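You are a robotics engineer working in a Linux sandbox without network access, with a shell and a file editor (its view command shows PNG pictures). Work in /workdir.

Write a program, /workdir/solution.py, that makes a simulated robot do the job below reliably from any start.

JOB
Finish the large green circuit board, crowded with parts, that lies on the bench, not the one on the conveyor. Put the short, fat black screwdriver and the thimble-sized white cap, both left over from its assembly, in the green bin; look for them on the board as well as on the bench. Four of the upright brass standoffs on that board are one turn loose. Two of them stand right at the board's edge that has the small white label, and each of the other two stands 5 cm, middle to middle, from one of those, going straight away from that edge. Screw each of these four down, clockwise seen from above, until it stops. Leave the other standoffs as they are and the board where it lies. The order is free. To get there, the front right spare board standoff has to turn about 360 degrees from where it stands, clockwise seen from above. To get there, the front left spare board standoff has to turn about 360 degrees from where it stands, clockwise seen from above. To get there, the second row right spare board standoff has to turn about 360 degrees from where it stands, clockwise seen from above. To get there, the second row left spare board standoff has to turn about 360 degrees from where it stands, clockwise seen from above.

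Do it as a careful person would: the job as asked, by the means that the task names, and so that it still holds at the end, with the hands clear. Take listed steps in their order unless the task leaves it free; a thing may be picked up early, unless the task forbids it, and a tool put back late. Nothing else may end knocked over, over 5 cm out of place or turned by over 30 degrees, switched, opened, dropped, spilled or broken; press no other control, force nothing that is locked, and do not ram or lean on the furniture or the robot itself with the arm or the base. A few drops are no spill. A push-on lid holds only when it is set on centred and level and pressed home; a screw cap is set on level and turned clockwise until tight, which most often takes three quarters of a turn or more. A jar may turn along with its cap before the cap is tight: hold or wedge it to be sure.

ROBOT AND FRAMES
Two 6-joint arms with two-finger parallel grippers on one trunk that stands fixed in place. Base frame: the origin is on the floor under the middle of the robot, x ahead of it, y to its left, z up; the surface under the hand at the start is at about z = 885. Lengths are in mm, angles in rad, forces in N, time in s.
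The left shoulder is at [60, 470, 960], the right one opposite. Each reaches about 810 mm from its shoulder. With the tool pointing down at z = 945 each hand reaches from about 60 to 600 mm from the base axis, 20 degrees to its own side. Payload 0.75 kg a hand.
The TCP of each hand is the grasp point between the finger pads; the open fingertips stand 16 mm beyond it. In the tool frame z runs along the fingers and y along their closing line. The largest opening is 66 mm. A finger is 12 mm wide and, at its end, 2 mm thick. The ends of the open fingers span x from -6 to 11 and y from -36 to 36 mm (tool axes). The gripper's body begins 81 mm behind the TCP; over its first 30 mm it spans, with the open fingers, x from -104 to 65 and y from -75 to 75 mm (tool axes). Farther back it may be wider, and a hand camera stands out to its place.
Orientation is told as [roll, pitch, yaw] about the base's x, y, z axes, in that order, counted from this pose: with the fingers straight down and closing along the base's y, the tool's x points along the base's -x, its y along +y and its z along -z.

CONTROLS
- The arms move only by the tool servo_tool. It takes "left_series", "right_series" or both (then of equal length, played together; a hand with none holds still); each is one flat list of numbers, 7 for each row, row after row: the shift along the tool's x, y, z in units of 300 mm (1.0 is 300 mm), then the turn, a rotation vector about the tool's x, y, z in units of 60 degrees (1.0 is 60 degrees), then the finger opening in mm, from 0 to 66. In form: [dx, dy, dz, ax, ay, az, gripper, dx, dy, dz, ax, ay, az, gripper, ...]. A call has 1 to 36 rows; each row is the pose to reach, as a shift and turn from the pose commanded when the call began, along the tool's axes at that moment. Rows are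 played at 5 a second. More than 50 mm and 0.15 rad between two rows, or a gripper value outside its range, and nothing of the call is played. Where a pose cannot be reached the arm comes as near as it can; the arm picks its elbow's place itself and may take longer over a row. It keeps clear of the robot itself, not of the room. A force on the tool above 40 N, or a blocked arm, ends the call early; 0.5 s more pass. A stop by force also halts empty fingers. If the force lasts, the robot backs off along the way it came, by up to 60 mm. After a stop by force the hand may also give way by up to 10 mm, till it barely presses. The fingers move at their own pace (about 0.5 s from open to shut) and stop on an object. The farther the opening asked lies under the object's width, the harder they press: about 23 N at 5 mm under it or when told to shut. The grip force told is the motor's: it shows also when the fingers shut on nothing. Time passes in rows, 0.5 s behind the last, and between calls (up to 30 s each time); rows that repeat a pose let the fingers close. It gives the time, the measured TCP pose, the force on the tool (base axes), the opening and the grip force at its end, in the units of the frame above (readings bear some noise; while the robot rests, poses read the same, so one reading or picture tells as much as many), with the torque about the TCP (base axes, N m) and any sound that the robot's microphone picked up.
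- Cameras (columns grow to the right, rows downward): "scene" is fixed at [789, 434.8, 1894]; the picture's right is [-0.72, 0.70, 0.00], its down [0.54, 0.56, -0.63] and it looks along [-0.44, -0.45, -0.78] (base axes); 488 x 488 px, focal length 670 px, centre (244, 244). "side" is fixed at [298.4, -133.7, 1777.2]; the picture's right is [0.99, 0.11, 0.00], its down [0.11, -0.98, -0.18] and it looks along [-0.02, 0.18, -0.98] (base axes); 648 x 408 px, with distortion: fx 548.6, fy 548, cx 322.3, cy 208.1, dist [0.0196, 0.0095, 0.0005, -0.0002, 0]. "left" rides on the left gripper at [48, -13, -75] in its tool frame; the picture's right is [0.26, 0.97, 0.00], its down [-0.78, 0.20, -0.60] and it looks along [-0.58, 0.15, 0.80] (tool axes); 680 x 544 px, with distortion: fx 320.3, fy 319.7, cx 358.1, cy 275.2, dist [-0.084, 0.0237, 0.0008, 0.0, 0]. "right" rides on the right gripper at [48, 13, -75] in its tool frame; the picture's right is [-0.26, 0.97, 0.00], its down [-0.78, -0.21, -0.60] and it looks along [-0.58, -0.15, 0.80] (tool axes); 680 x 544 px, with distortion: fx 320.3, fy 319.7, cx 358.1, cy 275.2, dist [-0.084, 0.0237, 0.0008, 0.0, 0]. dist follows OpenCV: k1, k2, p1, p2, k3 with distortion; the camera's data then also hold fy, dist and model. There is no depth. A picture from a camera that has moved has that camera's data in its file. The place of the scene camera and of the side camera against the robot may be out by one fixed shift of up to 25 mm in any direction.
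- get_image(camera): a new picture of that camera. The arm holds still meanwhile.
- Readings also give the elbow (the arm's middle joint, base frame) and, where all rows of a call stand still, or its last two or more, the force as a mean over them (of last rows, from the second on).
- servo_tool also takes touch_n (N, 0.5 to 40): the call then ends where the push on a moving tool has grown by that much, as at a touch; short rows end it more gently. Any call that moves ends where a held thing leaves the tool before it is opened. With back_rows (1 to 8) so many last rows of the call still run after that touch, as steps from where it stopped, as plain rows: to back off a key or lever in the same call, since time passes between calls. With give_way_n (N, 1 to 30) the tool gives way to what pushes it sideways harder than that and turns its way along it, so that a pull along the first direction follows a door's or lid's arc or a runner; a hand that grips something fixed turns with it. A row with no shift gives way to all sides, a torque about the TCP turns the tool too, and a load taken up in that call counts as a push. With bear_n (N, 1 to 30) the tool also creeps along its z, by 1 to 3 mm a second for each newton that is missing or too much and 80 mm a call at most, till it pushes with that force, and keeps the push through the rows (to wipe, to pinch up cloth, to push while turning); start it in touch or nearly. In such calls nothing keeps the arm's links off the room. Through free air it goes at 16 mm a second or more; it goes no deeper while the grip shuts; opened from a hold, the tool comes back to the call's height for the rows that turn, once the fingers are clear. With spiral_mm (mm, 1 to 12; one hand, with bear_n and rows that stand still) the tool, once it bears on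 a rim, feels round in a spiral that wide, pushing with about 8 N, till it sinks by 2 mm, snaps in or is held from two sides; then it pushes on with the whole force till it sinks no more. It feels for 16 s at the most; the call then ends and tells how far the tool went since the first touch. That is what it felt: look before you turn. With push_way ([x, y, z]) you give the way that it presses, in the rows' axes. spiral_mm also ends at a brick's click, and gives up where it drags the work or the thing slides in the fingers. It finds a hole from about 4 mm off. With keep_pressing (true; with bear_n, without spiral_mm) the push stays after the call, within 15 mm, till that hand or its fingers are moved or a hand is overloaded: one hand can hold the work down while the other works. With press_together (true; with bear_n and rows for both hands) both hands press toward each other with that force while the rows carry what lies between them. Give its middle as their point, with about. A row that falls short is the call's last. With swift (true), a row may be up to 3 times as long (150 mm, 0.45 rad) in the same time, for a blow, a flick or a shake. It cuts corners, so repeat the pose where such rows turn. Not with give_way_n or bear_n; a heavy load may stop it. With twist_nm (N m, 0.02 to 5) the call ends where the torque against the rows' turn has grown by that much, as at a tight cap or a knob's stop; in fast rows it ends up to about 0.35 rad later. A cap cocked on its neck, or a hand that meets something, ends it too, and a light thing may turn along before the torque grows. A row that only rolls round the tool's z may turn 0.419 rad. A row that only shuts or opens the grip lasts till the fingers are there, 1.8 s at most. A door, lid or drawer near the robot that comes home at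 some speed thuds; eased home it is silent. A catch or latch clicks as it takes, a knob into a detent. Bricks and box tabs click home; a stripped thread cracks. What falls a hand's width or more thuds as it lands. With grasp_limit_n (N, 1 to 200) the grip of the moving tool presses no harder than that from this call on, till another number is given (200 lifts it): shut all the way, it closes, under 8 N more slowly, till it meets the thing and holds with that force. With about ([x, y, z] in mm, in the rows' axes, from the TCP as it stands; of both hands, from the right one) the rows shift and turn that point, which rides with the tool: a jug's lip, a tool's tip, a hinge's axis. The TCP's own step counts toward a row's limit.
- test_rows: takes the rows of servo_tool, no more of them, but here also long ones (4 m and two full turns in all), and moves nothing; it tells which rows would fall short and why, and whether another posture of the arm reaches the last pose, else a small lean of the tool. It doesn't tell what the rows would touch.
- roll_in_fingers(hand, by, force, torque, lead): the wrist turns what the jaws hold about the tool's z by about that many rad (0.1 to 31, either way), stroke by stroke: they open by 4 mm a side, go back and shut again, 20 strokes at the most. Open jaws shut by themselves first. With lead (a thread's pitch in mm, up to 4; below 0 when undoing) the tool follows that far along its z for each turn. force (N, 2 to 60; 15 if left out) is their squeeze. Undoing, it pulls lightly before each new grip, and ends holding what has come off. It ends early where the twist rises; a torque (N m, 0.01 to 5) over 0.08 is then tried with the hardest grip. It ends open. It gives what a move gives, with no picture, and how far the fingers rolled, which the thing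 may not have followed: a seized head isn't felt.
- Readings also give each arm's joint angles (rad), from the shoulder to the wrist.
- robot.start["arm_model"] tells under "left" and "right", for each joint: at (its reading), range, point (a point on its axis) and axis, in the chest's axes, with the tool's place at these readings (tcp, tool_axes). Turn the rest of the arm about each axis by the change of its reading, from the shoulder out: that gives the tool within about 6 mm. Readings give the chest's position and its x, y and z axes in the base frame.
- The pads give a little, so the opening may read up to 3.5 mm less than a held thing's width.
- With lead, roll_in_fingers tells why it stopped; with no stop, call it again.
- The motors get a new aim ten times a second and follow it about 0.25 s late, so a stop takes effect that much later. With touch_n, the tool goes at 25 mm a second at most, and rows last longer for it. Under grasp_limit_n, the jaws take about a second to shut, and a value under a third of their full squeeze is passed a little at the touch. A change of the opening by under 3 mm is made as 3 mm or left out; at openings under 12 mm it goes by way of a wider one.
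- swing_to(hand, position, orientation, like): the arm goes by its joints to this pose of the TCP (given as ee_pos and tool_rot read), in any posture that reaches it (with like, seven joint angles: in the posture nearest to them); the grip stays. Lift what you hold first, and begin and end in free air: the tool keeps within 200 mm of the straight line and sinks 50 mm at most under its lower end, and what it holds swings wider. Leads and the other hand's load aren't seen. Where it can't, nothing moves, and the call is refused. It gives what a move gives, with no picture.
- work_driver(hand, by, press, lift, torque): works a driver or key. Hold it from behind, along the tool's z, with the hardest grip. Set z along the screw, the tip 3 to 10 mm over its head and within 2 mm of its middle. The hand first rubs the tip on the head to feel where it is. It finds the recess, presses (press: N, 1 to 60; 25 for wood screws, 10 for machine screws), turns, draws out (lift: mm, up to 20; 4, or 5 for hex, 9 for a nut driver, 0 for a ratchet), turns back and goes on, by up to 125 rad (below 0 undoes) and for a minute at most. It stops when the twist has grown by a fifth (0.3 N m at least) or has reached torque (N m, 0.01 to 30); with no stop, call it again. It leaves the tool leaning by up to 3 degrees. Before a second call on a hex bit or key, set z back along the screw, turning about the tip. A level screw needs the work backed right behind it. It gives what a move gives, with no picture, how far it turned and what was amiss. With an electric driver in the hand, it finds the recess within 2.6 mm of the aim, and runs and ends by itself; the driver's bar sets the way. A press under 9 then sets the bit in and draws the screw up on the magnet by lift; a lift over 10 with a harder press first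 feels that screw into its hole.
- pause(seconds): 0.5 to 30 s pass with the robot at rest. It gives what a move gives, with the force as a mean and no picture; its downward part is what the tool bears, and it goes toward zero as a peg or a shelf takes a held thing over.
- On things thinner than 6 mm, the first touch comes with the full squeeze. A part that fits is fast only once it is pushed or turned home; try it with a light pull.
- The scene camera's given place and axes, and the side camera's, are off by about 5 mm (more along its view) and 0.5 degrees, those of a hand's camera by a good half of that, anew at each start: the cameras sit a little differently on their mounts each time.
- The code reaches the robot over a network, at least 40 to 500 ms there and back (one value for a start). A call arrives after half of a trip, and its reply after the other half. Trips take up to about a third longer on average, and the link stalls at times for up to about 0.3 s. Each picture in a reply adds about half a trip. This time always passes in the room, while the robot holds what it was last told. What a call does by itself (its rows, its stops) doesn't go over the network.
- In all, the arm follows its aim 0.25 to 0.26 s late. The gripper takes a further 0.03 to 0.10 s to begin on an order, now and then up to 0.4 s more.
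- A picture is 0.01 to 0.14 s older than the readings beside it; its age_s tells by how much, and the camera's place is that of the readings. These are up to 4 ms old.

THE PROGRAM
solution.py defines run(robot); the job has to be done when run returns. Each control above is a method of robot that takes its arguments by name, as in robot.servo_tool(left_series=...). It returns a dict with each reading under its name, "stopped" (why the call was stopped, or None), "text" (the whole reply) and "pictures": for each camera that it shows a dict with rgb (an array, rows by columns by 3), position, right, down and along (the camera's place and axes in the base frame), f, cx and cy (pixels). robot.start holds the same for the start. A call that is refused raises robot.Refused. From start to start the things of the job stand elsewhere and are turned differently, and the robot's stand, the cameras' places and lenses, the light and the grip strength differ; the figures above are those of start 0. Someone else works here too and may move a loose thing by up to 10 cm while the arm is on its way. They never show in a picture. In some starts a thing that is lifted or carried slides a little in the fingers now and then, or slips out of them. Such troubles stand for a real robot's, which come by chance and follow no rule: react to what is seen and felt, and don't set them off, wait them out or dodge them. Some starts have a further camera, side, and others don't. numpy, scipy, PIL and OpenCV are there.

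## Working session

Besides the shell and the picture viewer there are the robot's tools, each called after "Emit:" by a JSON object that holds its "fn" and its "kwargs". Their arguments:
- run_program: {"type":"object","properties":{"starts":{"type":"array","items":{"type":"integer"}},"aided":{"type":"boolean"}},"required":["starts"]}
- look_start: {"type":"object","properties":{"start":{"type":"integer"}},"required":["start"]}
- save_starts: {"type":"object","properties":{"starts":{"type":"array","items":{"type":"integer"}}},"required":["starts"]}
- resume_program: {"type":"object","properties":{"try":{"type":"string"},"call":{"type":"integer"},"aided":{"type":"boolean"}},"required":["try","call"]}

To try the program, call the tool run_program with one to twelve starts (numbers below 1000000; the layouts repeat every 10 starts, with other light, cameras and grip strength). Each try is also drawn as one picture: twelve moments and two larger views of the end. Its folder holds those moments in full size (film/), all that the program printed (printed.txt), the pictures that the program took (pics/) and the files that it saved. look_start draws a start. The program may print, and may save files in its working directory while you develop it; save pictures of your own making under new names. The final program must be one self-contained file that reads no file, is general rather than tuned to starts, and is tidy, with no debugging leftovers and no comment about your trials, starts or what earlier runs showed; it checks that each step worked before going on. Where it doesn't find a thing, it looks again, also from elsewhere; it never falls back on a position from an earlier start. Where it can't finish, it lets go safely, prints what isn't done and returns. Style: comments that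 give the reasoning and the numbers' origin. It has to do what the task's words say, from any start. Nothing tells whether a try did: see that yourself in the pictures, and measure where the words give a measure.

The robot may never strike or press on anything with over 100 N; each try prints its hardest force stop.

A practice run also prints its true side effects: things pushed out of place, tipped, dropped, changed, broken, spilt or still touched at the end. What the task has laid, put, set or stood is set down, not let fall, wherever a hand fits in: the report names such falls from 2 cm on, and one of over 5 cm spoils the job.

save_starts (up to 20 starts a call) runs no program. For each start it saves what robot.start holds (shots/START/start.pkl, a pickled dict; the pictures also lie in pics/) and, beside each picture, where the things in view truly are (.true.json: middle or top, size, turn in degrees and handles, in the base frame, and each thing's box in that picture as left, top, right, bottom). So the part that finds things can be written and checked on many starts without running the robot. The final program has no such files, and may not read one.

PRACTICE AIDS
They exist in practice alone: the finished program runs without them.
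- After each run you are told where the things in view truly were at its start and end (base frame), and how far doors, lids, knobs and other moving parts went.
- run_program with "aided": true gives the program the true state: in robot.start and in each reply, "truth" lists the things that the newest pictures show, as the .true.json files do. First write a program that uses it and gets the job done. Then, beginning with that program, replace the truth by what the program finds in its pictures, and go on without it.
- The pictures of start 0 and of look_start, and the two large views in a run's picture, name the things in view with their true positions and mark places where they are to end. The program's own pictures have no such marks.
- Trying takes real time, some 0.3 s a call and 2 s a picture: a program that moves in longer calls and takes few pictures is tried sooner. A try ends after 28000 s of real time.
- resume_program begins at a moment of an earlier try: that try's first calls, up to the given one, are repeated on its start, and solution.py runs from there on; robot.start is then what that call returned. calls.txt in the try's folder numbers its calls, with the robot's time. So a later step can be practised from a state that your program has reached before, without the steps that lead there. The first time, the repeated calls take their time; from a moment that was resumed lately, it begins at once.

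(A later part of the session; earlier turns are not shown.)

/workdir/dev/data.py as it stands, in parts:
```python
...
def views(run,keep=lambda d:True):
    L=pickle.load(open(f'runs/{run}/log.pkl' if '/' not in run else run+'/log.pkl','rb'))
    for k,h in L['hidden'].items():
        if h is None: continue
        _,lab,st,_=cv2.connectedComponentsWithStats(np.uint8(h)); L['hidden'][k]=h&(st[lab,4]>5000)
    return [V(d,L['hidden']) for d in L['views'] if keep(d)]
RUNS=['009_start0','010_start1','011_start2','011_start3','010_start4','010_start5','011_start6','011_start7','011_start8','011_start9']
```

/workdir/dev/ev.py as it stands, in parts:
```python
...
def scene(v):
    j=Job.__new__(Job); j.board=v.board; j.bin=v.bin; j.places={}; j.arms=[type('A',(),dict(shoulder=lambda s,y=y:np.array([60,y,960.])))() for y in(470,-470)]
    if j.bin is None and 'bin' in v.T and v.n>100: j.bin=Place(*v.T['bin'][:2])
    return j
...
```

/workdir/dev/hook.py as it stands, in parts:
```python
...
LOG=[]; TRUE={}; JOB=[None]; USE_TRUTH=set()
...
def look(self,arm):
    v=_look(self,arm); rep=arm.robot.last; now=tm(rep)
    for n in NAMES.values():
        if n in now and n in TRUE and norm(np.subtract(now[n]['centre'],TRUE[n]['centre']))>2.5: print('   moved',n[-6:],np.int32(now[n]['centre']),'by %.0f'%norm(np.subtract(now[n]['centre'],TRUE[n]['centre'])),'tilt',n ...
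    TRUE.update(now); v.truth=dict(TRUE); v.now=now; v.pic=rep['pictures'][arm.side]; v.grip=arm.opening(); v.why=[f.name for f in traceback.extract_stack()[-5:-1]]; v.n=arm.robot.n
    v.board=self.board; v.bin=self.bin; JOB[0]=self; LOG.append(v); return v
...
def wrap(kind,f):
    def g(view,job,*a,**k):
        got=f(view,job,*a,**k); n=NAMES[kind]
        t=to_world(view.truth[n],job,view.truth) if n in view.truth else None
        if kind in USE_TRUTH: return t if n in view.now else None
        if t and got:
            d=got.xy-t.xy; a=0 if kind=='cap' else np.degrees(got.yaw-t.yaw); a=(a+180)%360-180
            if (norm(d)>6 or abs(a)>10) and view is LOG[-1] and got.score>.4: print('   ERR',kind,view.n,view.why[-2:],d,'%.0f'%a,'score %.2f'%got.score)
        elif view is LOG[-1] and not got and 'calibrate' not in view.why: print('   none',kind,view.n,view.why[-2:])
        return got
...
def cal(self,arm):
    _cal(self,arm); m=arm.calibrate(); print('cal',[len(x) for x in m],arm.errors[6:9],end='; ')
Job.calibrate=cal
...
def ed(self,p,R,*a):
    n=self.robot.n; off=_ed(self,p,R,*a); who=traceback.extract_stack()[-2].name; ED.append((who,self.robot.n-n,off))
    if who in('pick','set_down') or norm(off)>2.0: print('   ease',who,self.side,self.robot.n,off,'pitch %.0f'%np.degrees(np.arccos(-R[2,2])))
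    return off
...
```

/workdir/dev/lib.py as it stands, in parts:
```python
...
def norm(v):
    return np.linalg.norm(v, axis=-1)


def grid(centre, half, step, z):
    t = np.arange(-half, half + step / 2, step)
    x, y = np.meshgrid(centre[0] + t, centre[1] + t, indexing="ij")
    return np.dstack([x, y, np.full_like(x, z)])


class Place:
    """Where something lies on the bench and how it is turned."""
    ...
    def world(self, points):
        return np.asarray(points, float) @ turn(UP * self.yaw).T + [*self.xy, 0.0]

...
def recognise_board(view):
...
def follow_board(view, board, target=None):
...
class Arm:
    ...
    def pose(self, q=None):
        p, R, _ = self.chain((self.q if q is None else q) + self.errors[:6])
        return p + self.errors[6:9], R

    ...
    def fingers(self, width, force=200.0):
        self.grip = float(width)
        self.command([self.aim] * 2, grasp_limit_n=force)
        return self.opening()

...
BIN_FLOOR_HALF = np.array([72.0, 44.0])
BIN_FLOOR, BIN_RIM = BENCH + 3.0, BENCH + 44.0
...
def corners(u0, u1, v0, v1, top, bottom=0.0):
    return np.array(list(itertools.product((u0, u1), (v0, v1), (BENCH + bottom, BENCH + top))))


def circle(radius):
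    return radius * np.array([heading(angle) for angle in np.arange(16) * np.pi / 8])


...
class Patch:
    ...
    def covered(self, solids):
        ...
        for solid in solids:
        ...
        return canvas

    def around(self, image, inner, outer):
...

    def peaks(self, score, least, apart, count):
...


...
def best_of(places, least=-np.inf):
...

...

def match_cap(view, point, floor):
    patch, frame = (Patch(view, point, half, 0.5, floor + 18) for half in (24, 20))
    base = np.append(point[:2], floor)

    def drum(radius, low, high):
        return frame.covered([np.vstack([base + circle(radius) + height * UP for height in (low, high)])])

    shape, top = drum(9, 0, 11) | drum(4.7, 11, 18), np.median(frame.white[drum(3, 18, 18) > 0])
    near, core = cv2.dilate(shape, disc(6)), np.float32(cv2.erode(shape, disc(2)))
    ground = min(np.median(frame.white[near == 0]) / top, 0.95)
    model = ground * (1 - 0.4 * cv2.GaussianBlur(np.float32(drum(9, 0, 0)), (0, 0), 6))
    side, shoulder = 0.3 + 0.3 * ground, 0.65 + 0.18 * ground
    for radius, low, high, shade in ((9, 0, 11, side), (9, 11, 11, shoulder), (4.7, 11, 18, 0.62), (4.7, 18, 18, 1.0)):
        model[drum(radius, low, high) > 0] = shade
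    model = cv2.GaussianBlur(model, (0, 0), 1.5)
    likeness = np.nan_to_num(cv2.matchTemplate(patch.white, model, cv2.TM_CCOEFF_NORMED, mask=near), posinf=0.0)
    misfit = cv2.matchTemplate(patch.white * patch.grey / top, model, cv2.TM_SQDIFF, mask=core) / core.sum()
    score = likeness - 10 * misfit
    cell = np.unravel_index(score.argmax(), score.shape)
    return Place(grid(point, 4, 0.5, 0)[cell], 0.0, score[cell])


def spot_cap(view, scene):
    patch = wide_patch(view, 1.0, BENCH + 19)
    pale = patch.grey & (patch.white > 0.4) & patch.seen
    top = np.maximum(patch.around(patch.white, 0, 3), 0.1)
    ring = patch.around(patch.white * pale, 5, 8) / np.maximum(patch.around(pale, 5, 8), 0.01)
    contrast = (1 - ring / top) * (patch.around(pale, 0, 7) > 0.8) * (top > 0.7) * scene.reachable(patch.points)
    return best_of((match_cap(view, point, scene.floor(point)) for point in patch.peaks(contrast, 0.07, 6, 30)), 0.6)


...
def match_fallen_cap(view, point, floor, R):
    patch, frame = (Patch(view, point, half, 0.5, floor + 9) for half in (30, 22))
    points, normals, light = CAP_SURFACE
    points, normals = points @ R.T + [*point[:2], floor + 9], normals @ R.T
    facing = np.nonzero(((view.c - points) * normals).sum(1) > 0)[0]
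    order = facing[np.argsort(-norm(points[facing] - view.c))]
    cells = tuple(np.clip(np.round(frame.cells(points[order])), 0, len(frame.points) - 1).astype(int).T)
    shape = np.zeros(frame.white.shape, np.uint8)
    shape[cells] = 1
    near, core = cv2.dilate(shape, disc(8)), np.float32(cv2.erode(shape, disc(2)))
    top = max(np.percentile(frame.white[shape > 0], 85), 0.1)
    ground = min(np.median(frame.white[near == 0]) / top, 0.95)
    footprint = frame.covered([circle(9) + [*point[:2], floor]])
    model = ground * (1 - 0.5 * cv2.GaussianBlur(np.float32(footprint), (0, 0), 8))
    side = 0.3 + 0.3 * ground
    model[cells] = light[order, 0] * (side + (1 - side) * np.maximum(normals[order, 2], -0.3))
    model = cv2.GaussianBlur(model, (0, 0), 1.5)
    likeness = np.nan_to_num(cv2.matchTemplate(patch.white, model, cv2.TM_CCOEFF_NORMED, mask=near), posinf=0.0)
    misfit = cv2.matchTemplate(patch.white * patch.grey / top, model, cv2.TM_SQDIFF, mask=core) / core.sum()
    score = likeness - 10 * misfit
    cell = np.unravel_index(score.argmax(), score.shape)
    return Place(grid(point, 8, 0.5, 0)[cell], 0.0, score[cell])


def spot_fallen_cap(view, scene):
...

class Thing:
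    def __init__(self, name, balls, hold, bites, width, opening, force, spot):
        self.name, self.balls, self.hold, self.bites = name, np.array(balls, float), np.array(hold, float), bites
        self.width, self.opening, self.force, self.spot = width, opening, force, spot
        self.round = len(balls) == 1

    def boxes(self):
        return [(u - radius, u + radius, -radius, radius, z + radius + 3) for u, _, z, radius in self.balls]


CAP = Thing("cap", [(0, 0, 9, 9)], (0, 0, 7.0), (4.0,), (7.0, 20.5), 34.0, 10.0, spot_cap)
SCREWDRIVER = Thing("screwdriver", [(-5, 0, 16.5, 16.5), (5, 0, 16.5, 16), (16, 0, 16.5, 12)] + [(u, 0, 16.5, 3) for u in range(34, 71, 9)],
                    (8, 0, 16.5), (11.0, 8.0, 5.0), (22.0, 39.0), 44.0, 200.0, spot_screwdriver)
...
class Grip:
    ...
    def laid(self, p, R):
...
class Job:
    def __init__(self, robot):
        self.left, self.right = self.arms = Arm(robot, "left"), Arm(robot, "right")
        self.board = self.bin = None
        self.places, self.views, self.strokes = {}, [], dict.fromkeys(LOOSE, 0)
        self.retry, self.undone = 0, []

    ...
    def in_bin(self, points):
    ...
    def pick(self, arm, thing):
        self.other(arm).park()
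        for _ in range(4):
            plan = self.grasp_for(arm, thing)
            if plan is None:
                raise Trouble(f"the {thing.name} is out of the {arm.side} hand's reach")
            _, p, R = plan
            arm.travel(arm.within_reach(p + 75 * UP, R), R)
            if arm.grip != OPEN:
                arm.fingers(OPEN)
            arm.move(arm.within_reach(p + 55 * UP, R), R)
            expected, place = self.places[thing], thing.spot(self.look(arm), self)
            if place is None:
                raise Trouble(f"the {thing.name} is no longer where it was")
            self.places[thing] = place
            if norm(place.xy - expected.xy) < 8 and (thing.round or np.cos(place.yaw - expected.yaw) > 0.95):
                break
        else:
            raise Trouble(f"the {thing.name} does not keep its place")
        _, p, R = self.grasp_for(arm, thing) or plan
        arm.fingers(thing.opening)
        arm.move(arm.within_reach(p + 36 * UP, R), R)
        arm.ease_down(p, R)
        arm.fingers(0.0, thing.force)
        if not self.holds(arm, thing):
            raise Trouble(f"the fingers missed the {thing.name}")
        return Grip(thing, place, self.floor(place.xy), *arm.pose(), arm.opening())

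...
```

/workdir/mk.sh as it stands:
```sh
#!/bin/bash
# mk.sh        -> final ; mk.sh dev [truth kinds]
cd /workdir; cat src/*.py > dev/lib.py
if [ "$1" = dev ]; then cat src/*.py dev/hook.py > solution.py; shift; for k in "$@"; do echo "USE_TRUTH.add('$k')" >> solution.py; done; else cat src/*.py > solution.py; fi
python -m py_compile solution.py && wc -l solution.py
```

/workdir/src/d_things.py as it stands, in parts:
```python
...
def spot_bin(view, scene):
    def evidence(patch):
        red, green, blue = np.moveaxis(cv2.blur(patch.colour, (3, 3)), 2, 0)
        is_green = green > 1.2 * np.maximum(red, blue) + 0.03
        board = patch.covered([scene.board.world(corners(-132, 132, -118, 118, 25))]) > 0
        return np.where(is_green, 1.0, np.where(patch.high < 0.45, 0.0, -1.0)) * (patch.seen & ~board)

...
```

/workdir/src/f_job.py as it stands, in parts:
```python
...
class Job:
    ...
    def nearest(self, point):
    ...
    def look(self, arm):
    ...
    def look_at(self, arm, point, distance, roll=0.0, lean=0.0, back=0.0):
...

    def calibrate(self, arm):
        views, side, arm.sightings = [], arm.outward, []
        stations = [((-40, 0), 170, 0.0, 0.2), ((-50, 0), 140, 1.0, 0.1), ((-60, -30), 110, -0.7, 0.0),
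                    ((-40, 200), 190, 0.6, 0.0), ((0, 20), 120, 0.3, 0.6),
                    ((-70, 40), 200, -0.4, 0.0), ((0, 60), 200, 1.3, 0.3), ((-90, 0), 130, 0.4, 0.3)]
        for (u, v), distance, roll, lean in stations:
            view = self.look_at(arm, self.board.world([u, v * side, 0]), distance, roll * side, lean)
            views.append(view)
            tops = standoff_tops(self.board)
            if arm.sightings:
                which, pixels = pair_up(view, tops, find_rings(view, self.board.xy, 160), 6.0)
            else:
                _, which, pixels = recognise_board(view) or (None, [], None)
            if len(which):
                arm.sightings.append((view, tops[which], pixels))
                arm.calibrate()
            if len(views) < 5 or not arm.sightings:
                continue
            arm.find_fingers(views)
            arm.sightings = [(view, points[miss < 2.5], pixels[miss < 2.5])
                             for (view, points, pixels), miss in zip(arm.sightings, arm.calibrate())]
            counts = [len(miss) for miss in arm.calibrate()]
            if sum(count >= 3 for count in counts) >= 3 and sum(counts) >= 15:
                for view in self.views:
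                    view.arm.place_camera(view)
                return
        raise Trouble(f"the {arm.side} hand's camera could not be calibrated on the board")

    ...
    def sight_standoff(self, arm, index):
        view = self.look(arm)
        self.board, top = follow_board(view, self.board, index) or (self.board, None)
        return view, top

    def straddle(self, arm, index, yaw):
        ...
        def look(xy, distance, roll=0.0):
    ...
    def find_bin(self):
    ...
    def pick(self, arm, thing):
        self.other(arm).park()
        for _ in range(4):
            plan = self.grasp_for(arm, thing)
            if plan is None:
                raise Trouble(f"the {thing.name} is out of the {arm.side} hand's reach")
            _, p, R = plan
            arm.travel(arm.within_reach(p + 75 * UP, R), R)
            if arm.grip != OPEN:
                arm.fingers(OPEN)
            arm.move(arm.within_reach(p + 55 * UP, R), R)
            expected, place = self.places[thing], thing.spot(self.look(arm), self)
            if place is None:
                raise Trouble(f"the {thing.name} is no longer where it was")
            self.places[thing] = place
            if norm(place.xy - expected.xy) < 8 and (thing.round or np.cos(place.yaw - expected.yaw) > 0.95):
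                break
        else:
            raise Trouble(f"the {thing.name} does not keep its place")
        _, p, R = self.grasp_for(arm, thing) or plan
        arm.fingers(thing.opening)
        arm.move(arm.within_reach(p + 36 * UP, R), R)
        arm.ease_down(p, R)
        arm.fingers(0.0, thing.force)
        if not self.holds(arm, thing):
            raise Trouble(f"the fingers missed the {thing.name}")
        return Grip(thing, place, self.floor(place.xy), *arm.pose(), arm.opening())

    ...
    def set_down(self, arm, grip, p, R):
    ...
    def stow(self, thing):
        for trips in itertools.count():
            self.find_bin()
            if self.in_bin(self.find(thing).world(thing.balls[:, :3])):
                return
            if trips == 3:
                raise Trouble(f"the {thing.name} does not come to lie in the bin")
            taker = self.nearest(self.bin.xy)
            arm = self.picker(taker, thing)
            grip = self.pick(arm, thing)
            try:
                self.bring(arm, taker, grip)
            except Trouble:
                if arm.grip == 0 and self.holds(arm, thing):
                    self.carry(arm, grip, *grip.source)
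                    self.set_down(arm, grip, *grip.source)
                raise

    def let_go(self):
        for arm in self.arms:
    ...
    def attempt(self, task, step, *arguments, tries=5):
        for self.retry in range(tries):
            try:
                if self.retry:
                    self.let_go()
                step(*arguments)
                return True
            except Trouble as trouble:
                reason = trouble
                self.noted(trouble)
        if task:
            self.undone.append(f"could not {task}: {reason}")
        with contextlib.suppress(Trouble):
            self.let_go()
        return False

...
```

```bash
cd /workdir && python - <<'E'
p='src/d_things.py'; s=open(p).read()
s=s.replace("for half in (30, 22))","for half in (32, 22))").replace("grid(point, 8, 0.5, 0)","grid(point, 10, 0.5, 0)")
s=s.replace("def spot_cap(view, scene):","def spot_upright_cap(view, scene):").replace("def match_cap(","def match_upright_cap(").replace("(match_cap(view","(match_upright_cap(view")
s=s.replace('''class Thing:''','''def spot_cap_in_bin(view, scene):
    patch = Patch(view, scene.bin.xy, 90, 1.0, BIN_FLOOR + 9)
    u, v = BIN_FLOOR_HALF
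    inside = np.all([patch.covered([scene.bin.world(corners(-u, u, -v, v, z, z))]) for z in (12, 44)], 0)
    others = [place.world(corners(*box)) for thing, place in scene.places.items() if thing is not CAP
              for box in thing.boxes()]
    share = patch.around(patch.grey & (patch.white > 0.3) & patch.seen & inside & (patch.covered(others) == 0), 0, 7)
    return best_of(Place(point, 0.0, share.max() / 2) for point in patch.peaks(share, LEAST, 10, 1))
LEAST=0.85


def spot_cap(view, scene):
    found = spot_upright_cap(view, scene)
    if found is None and CAP in scene.touched:
        found = spot_fallen_cap(view, scene) or spot_cap_in_bin(view, scene)
    return found


class Thing:''')
open(p,'w').write(s)
p='src/f_job.py'; s=open(p).read()
s=s.replace("self.retry, self.undone = 0, []","self.touched, self.retry, self.undone = set(), 0, []")
s=s.replace('''        arm.fingers(thing.opening)
''','''        arm.fingers(thing.opening)
        self.touched.add(thing)
''')
open(p,'w').write(s)
p='dev/ev.py'; s=open(p).read()
s=s.replace("j.places={};","j.places={}; j.touched=set();"); open(p,'w').write(s)
E
./mk.sh dev; cat > dev/w14.py <<'E'
import sys,time; sys.path.insert(0,'dev')
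from data import *; from lib import *
from ev import scene
import lib; lib.LEAST=0.0
from multiprocessing import Pool
cv2.setNumThreads(1)
def one(run):
    out=[]
    for v in views(run,lambda d:'sight_standoff' not in d['why'] and 'bring' not in d['why'] and len(d['T'])==3 and d['bin'] is not None):
        sc=scene(v); T=v.T['cap']; sc.places={SCREWDRIVER:Place(*v.T['screwdriver'][:2])}
        if run=='013_start30' and v.n>255: continue
        f=spot_cap_in_bin(v,sc); out.append((run,v.n,sc.in_bin(np.append(T[0],0)),f.score*2 if f else 0,norm(f.xy-T[0]) if f else 0,T[3],norm(v.c[:2]-sc.bin.xy)))
    return out
res=sum(Pool(2).map(one,RUNS+['012_start21','012_start20','012_start22','012_start26','013_start30','013_start36']),[])
print('in bin:',*['%s:%d %.2f/%.0f t%s;'%(r[0][-2:],r[1],r[3],r[4],r[5]) for r in res if r[2] and r[6]<160])
F=sorted([r for r in res if not r[2] or r[4]>15],key=lambda r:-r[3]); print(len(F),'false:',*['%s:%d %.2f;'%(r[0][-2:],r[1],r[3]) for r in F[:12]])
E
time python dev/w14.py
```

```text
1312 solution.py
in bin: t0:331 0.00/91 t0; t0:341 1.00/2 t0; t0:343 1.00/2 t0; t0:345 1.00/2 t0; t0:372 1.00/2 t0; t0:374 0.00/92 t0; t0:377 0.00/92 t0; t0:390 0.79/47 t0; t0:400 1.00/2 t0; t0:402 1.00/3 t0; t1:355 0.00/165 t0; t1:365 1.00/3 t0; t1:367 1.00/2 t0; t1:369 1.00/3 t0; t1:400 1.00/3 t0; t1:415 0.70/50 t0; t1:426 1.00/3 t0; t1:428 1.00/3 t0; t2:267 0.13/23 t1; t2:277 1.00/3 t0; t2:279 1.00/3 t0; t2:281 1.00/3 t0; t2:289 0.00/98 t0; t2:303 0.54/115 t0; t2:315 1.00/3 t90; t2:317 0.03/14 t90; t3:263 1.00/17 t1; t3:274 1.00/21 t0; t3:276 1.00/4 t0; t3:278 1.00/13 t0; t3:299 0.31/68 t0; t3:312 1.00/30 t0; t3:314 1.00/23 t0; t4:360 0.00/81 t0; t4:370 1.00/2 t0; t4:372 1.00/1 t0; t4:374 1.00/2 t0; t4:405 1.00/2 t0; t4:423 0.70/65 t0; t4:433 0.27/6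 t0; t4:435 0.32/5 t0; t5:350 0.00/118 t0; t5:360 1.00/1 t0; t5:362 1.00/1 t0; t5:364 1.00/1 t0; t5:396 1.00/1 t0; t5:398 1.00/1 t0; t5:401 1.00/1 t0; t5:414 0.79/79 t0; t5:424 1.00/1 t0; t5:426 1.00/3 t0; t6:254 0.91/21 t1; t6:264 1.00/3 t0; t6:266 1.00/4 t0; t6:268 1.00/3 t0; t6:289 0.99/113 t0; t6:302 0.67/7 t0; t6:304 0.63/6 t0; t7:265 0.00/121 t0; t7:275 1.00/29 t0; t7:277 1.00/2 t0; t7:279 1.00/29 t0; t7:300 0.70/17 t0; t7:312 1.00/25 t0; t7:314 1.00/23 t0; t8:275 0.76/16 t0; t8:285 1.00/4 t0; t8:287 1.00/4 t0; t8:289 1.00/4 t0; t8:311 0.57/117 t0; t8:324 0.73/7 t1; t8:326 0.54/10 t1; t9:257 1.00/109 t0; t9:267 1.00/2 t0; t9:269 1.00/2 t0; t9:271 1.00/2 t0; t9:279 0.00/169 t0; t9:290 0.30/69 t0; t9:300 1.00/2 t0; t9:302 1.00/109 t0; 21:345 1.00/73 t90; 21:347 1.00/62 t90; 21:349 1.00/61 t90; 21:357 1.00/67 t90; 21:359 0.63/88 t90; 21:361 0.02/112 t90; 21:363 1.00/72 t90; 21:379 1.00/44 t90; 21:381 0.50/7 t90; 21:383 0.82/6 t90; 21:385 0.00/171 t90; 21:401 1.00/80 t90; 21:403 1.00/63 t90; 21:405 1.00/86 t90; 21:407 1.00/59 t90; 21:409 0.61/89 t90; 21:411 0.76/106 t90; 21:413 1.00/74 t90; 21:429 1.00/52 t90; 21:433 1.00/2 t90; 21:435 0.00/171 t90; 21:451 1.00/52 t90; 21:453 1.00/50 t90; 20:318 1.00/6 t0; 20:320 1.00/5 t0; 22:328 1.00/3 t0; 22:330 1.00/3 t0; 26:335 1.00/1 t0; 26:337 1.00/2 t0; 30:236 0.96/4 t90; 30:238 0.82/6 t90; 30:240 1.00/2 t90; 30:242 1.00/2 t90; 30:245 1.00/1 t90;
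210 false: t3:263 1.00; t3:274 1.00; t3:312 1.00; t3:314 1.00; t7:275 1.00; t7:279 1.00; t7:312 1.00; t7:314 1.00; t9:257 1.00; t9:302 1.00; 21:313 1.00; 21:315 1.00;
real	0m3.585s
user	0m4.866s
sys	0m1.422s
```

```bash
cd /workdir && cat > dev/w15.py <<'E'
import sys,time; sys.path.insert(0,'dev')
from data import *; from lib import *
from ev import scene
import lib; lib.LEAST=0.0
ims=[]
for run,n in (('012_start21',313),('012_start21',347),('011_start3',312),('011_start7',279),('011_start9',302),('011_start2',317),('010_start4',433),('011_start6',302)):
    v=views(run,lambda d:d['n']==n)[0]; sc=scene(v); sc.places={SCREWDRIVER:Place(*v.T['screwdriver'][:2])}
    p=Patch(v,sc.bin.xy,90,0.7,BIN_FLOOR+9); f=spot_cap_in_bin(v,sc); im=np.uint8(np.clip(p.colour[...,::-1]*200,0,255)).copy()
    cv2.circle(im,tuple(map(int,((f.xy-p.points[0,0,:2])/.7)[::-1])),10,(0,0,255)); ims.append(im)
cv2.imwrite('v/a.png',np.vstack([np.hstack(ims[:4]),np.hstack(ims[4:])]))
E
python dev/w15.py
```

```text
(no output)
```

View /workdir/v/a.png

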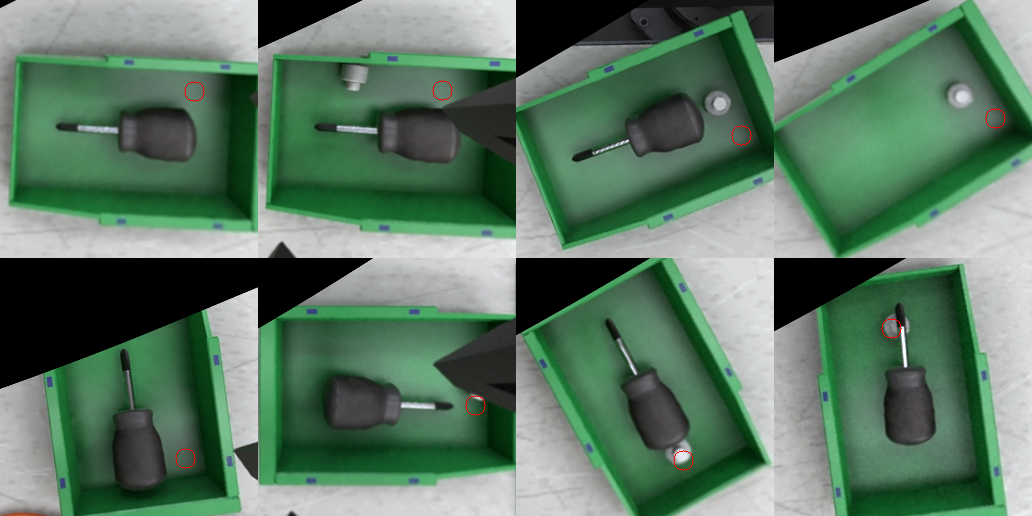

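```bash
cd /workdir && python - <<'E'
p='src/d_things.py'; s=open(p).read()
s=s.replace('''    share = patch.around(patch.grey & (patch.white > 0.3) & patch.seen & inside & (patch.covered(others) == 0), 0, 7)
''','''    red, green, blue = np.moveaxis(cv2.blur(patch.colour, (3, 3)), 2, 0)
    pale = patch.grey & (green < 1.06 * np.maximum(red, blue)) & (green > 0.3)
    share = patch.around(pale & patch.seen & inside & (patch.covered(others) == 0), 0, 7)
''')
open(p,'w').write(s)
p='dev/w14.py'; s=open(p).read()
s=s.replace("if r[2] and r[6]<160","if r[2] and r[6]<160 and r[5]>5"); open(p,'w').write(s)
E
./mk.sh dev; python dev/w14.py
```

```text
1314 solution.py
in bin: t2:315 0.90/2 t90; t2:317 0.00/94 t90; 21:345 0.83/4 t90; 21:347 0.84/2 t90; 21:349 0.78/5 t90; 21:357 0.80/5 t90; 21:359 0.01/48 t90; 21:361 0.00/171 t90; 21:363 0.04/44 t90; 21:379 0.72/6 t90; 21:381 0.36/10 t90; 21:383 0.70/5 t90; 21:385 0.00/171 t90; 21:401 0.82/4 t90; 21:403 0.83/3 t90; 21:405 0.77/5 t90; 21:407 0.76/5 t90; 21:409 0.37/9 t90; 21:411 0.00/171 t90; 21:413 0.00/171 t90; 21:429 0.75/5 t90; 21:433 0.96/1 t90; 21:435 0.00/171 t90; 21:451 0.84/3 t90; 21:453 0.83/2 t90; 30:236 0.81/4 t90; 30:238 0.70/4 t90; 30:240 0.95/3 t90; 30:242 0.95/3 t90; 30:245 0.97/2 t90;
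190 false: t3:263 1.00; t9:257 1.00; t6:289 0.98; t6:254 0.77; t5:414 0.67; t0:390 0.63; t7:300 0.60; t4:423 0.59; t1:415 0.58; t8:311 0.51; t2:303 0.43; t8:275 0.30;
```

```bash
cd /workdir && python - <<'E'
p='src/d_things.py'; s=open(p).read()
s=s.replace('''Place(point, 0.0, share.max() / 2) for point in patch.peaks(share, LEAST, 10, 1))
LEAST=0.85
''','''Place(point, 0.0, 0.5) for point in patch.peaks(share, 0.65, 10, 1))
''')
open(p,'w').write(s)
p='src/f_job.py'; s=open(p).read()
s=s.replace('''    def calibrate(self, arm):''','''    def check_board(self):
        view = self.look_at(self.nearest(self.board.xy), self.board.xy, 200, back=35)
        match = recognise_board(view)
        if match:
            self.board = (follow_board(view, match[0]) or match)[0]

    def calibrate(self, arm):''')
s=s.replace('''            expected, place = self.places[thing], thing.spot(self.look(arm), self)
''','''            view = self.look(arm)
            self.board = (follow_board(view, self.board) or [self.board])[0]
            expected, place = self.places[thing], thing.spot(view, self)
''')
s=s.replace('''        for trips in itertools.count():
            self.find_bin()''','''        if self.retry:
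            self.check_board()
        for trips in itertools.count():
            self.find_bin()''')
s=s.replace('''                    self.set_down(arm, grip, *grip.source)
                raise''','''                    self.set_down(arm, grip, *grip.source)
                else:
                    self.places[thing] = grip.laid(*arm.pose())
                raise''')
open(p,'w').write(s)
p='dev/hook.py'; s=open(p).read()
s=s.replace("if who in('pick','set_down') or norm(off)>2.0:","if norm(off)>2.5:")
s=s.replace("elif view is LOG[-1] and not got and 'calibrate' not in view.why: print('   none',kind,view.n,view.why[-2:])","elif view is LOG[-1] and not got and 'calibrate' not in view.why: print('   none',kind,view.n,end='')")
s=s.replace("print('   moved',n[-6:],np.int32(now[n]['centre']),'by %.0f'%norm(np.subtract(now[n]['centre'],TRUE[n]['centre'])),'tilt',now[n].get('tilt'))","print('   mv',n[-6:],*np.int32(now[n]['centre']),'t',now[n].get('tilt'),end=';')")
s=s.replace("print('cal',[len(x) for x in m],arm.errors[6:9],end='; ')","print('cal',sum(len(x) for x in m),end='; ')")
open(p,'w').write(s)
E
./mk.sh dev
```

```text
1325 solution.py
```

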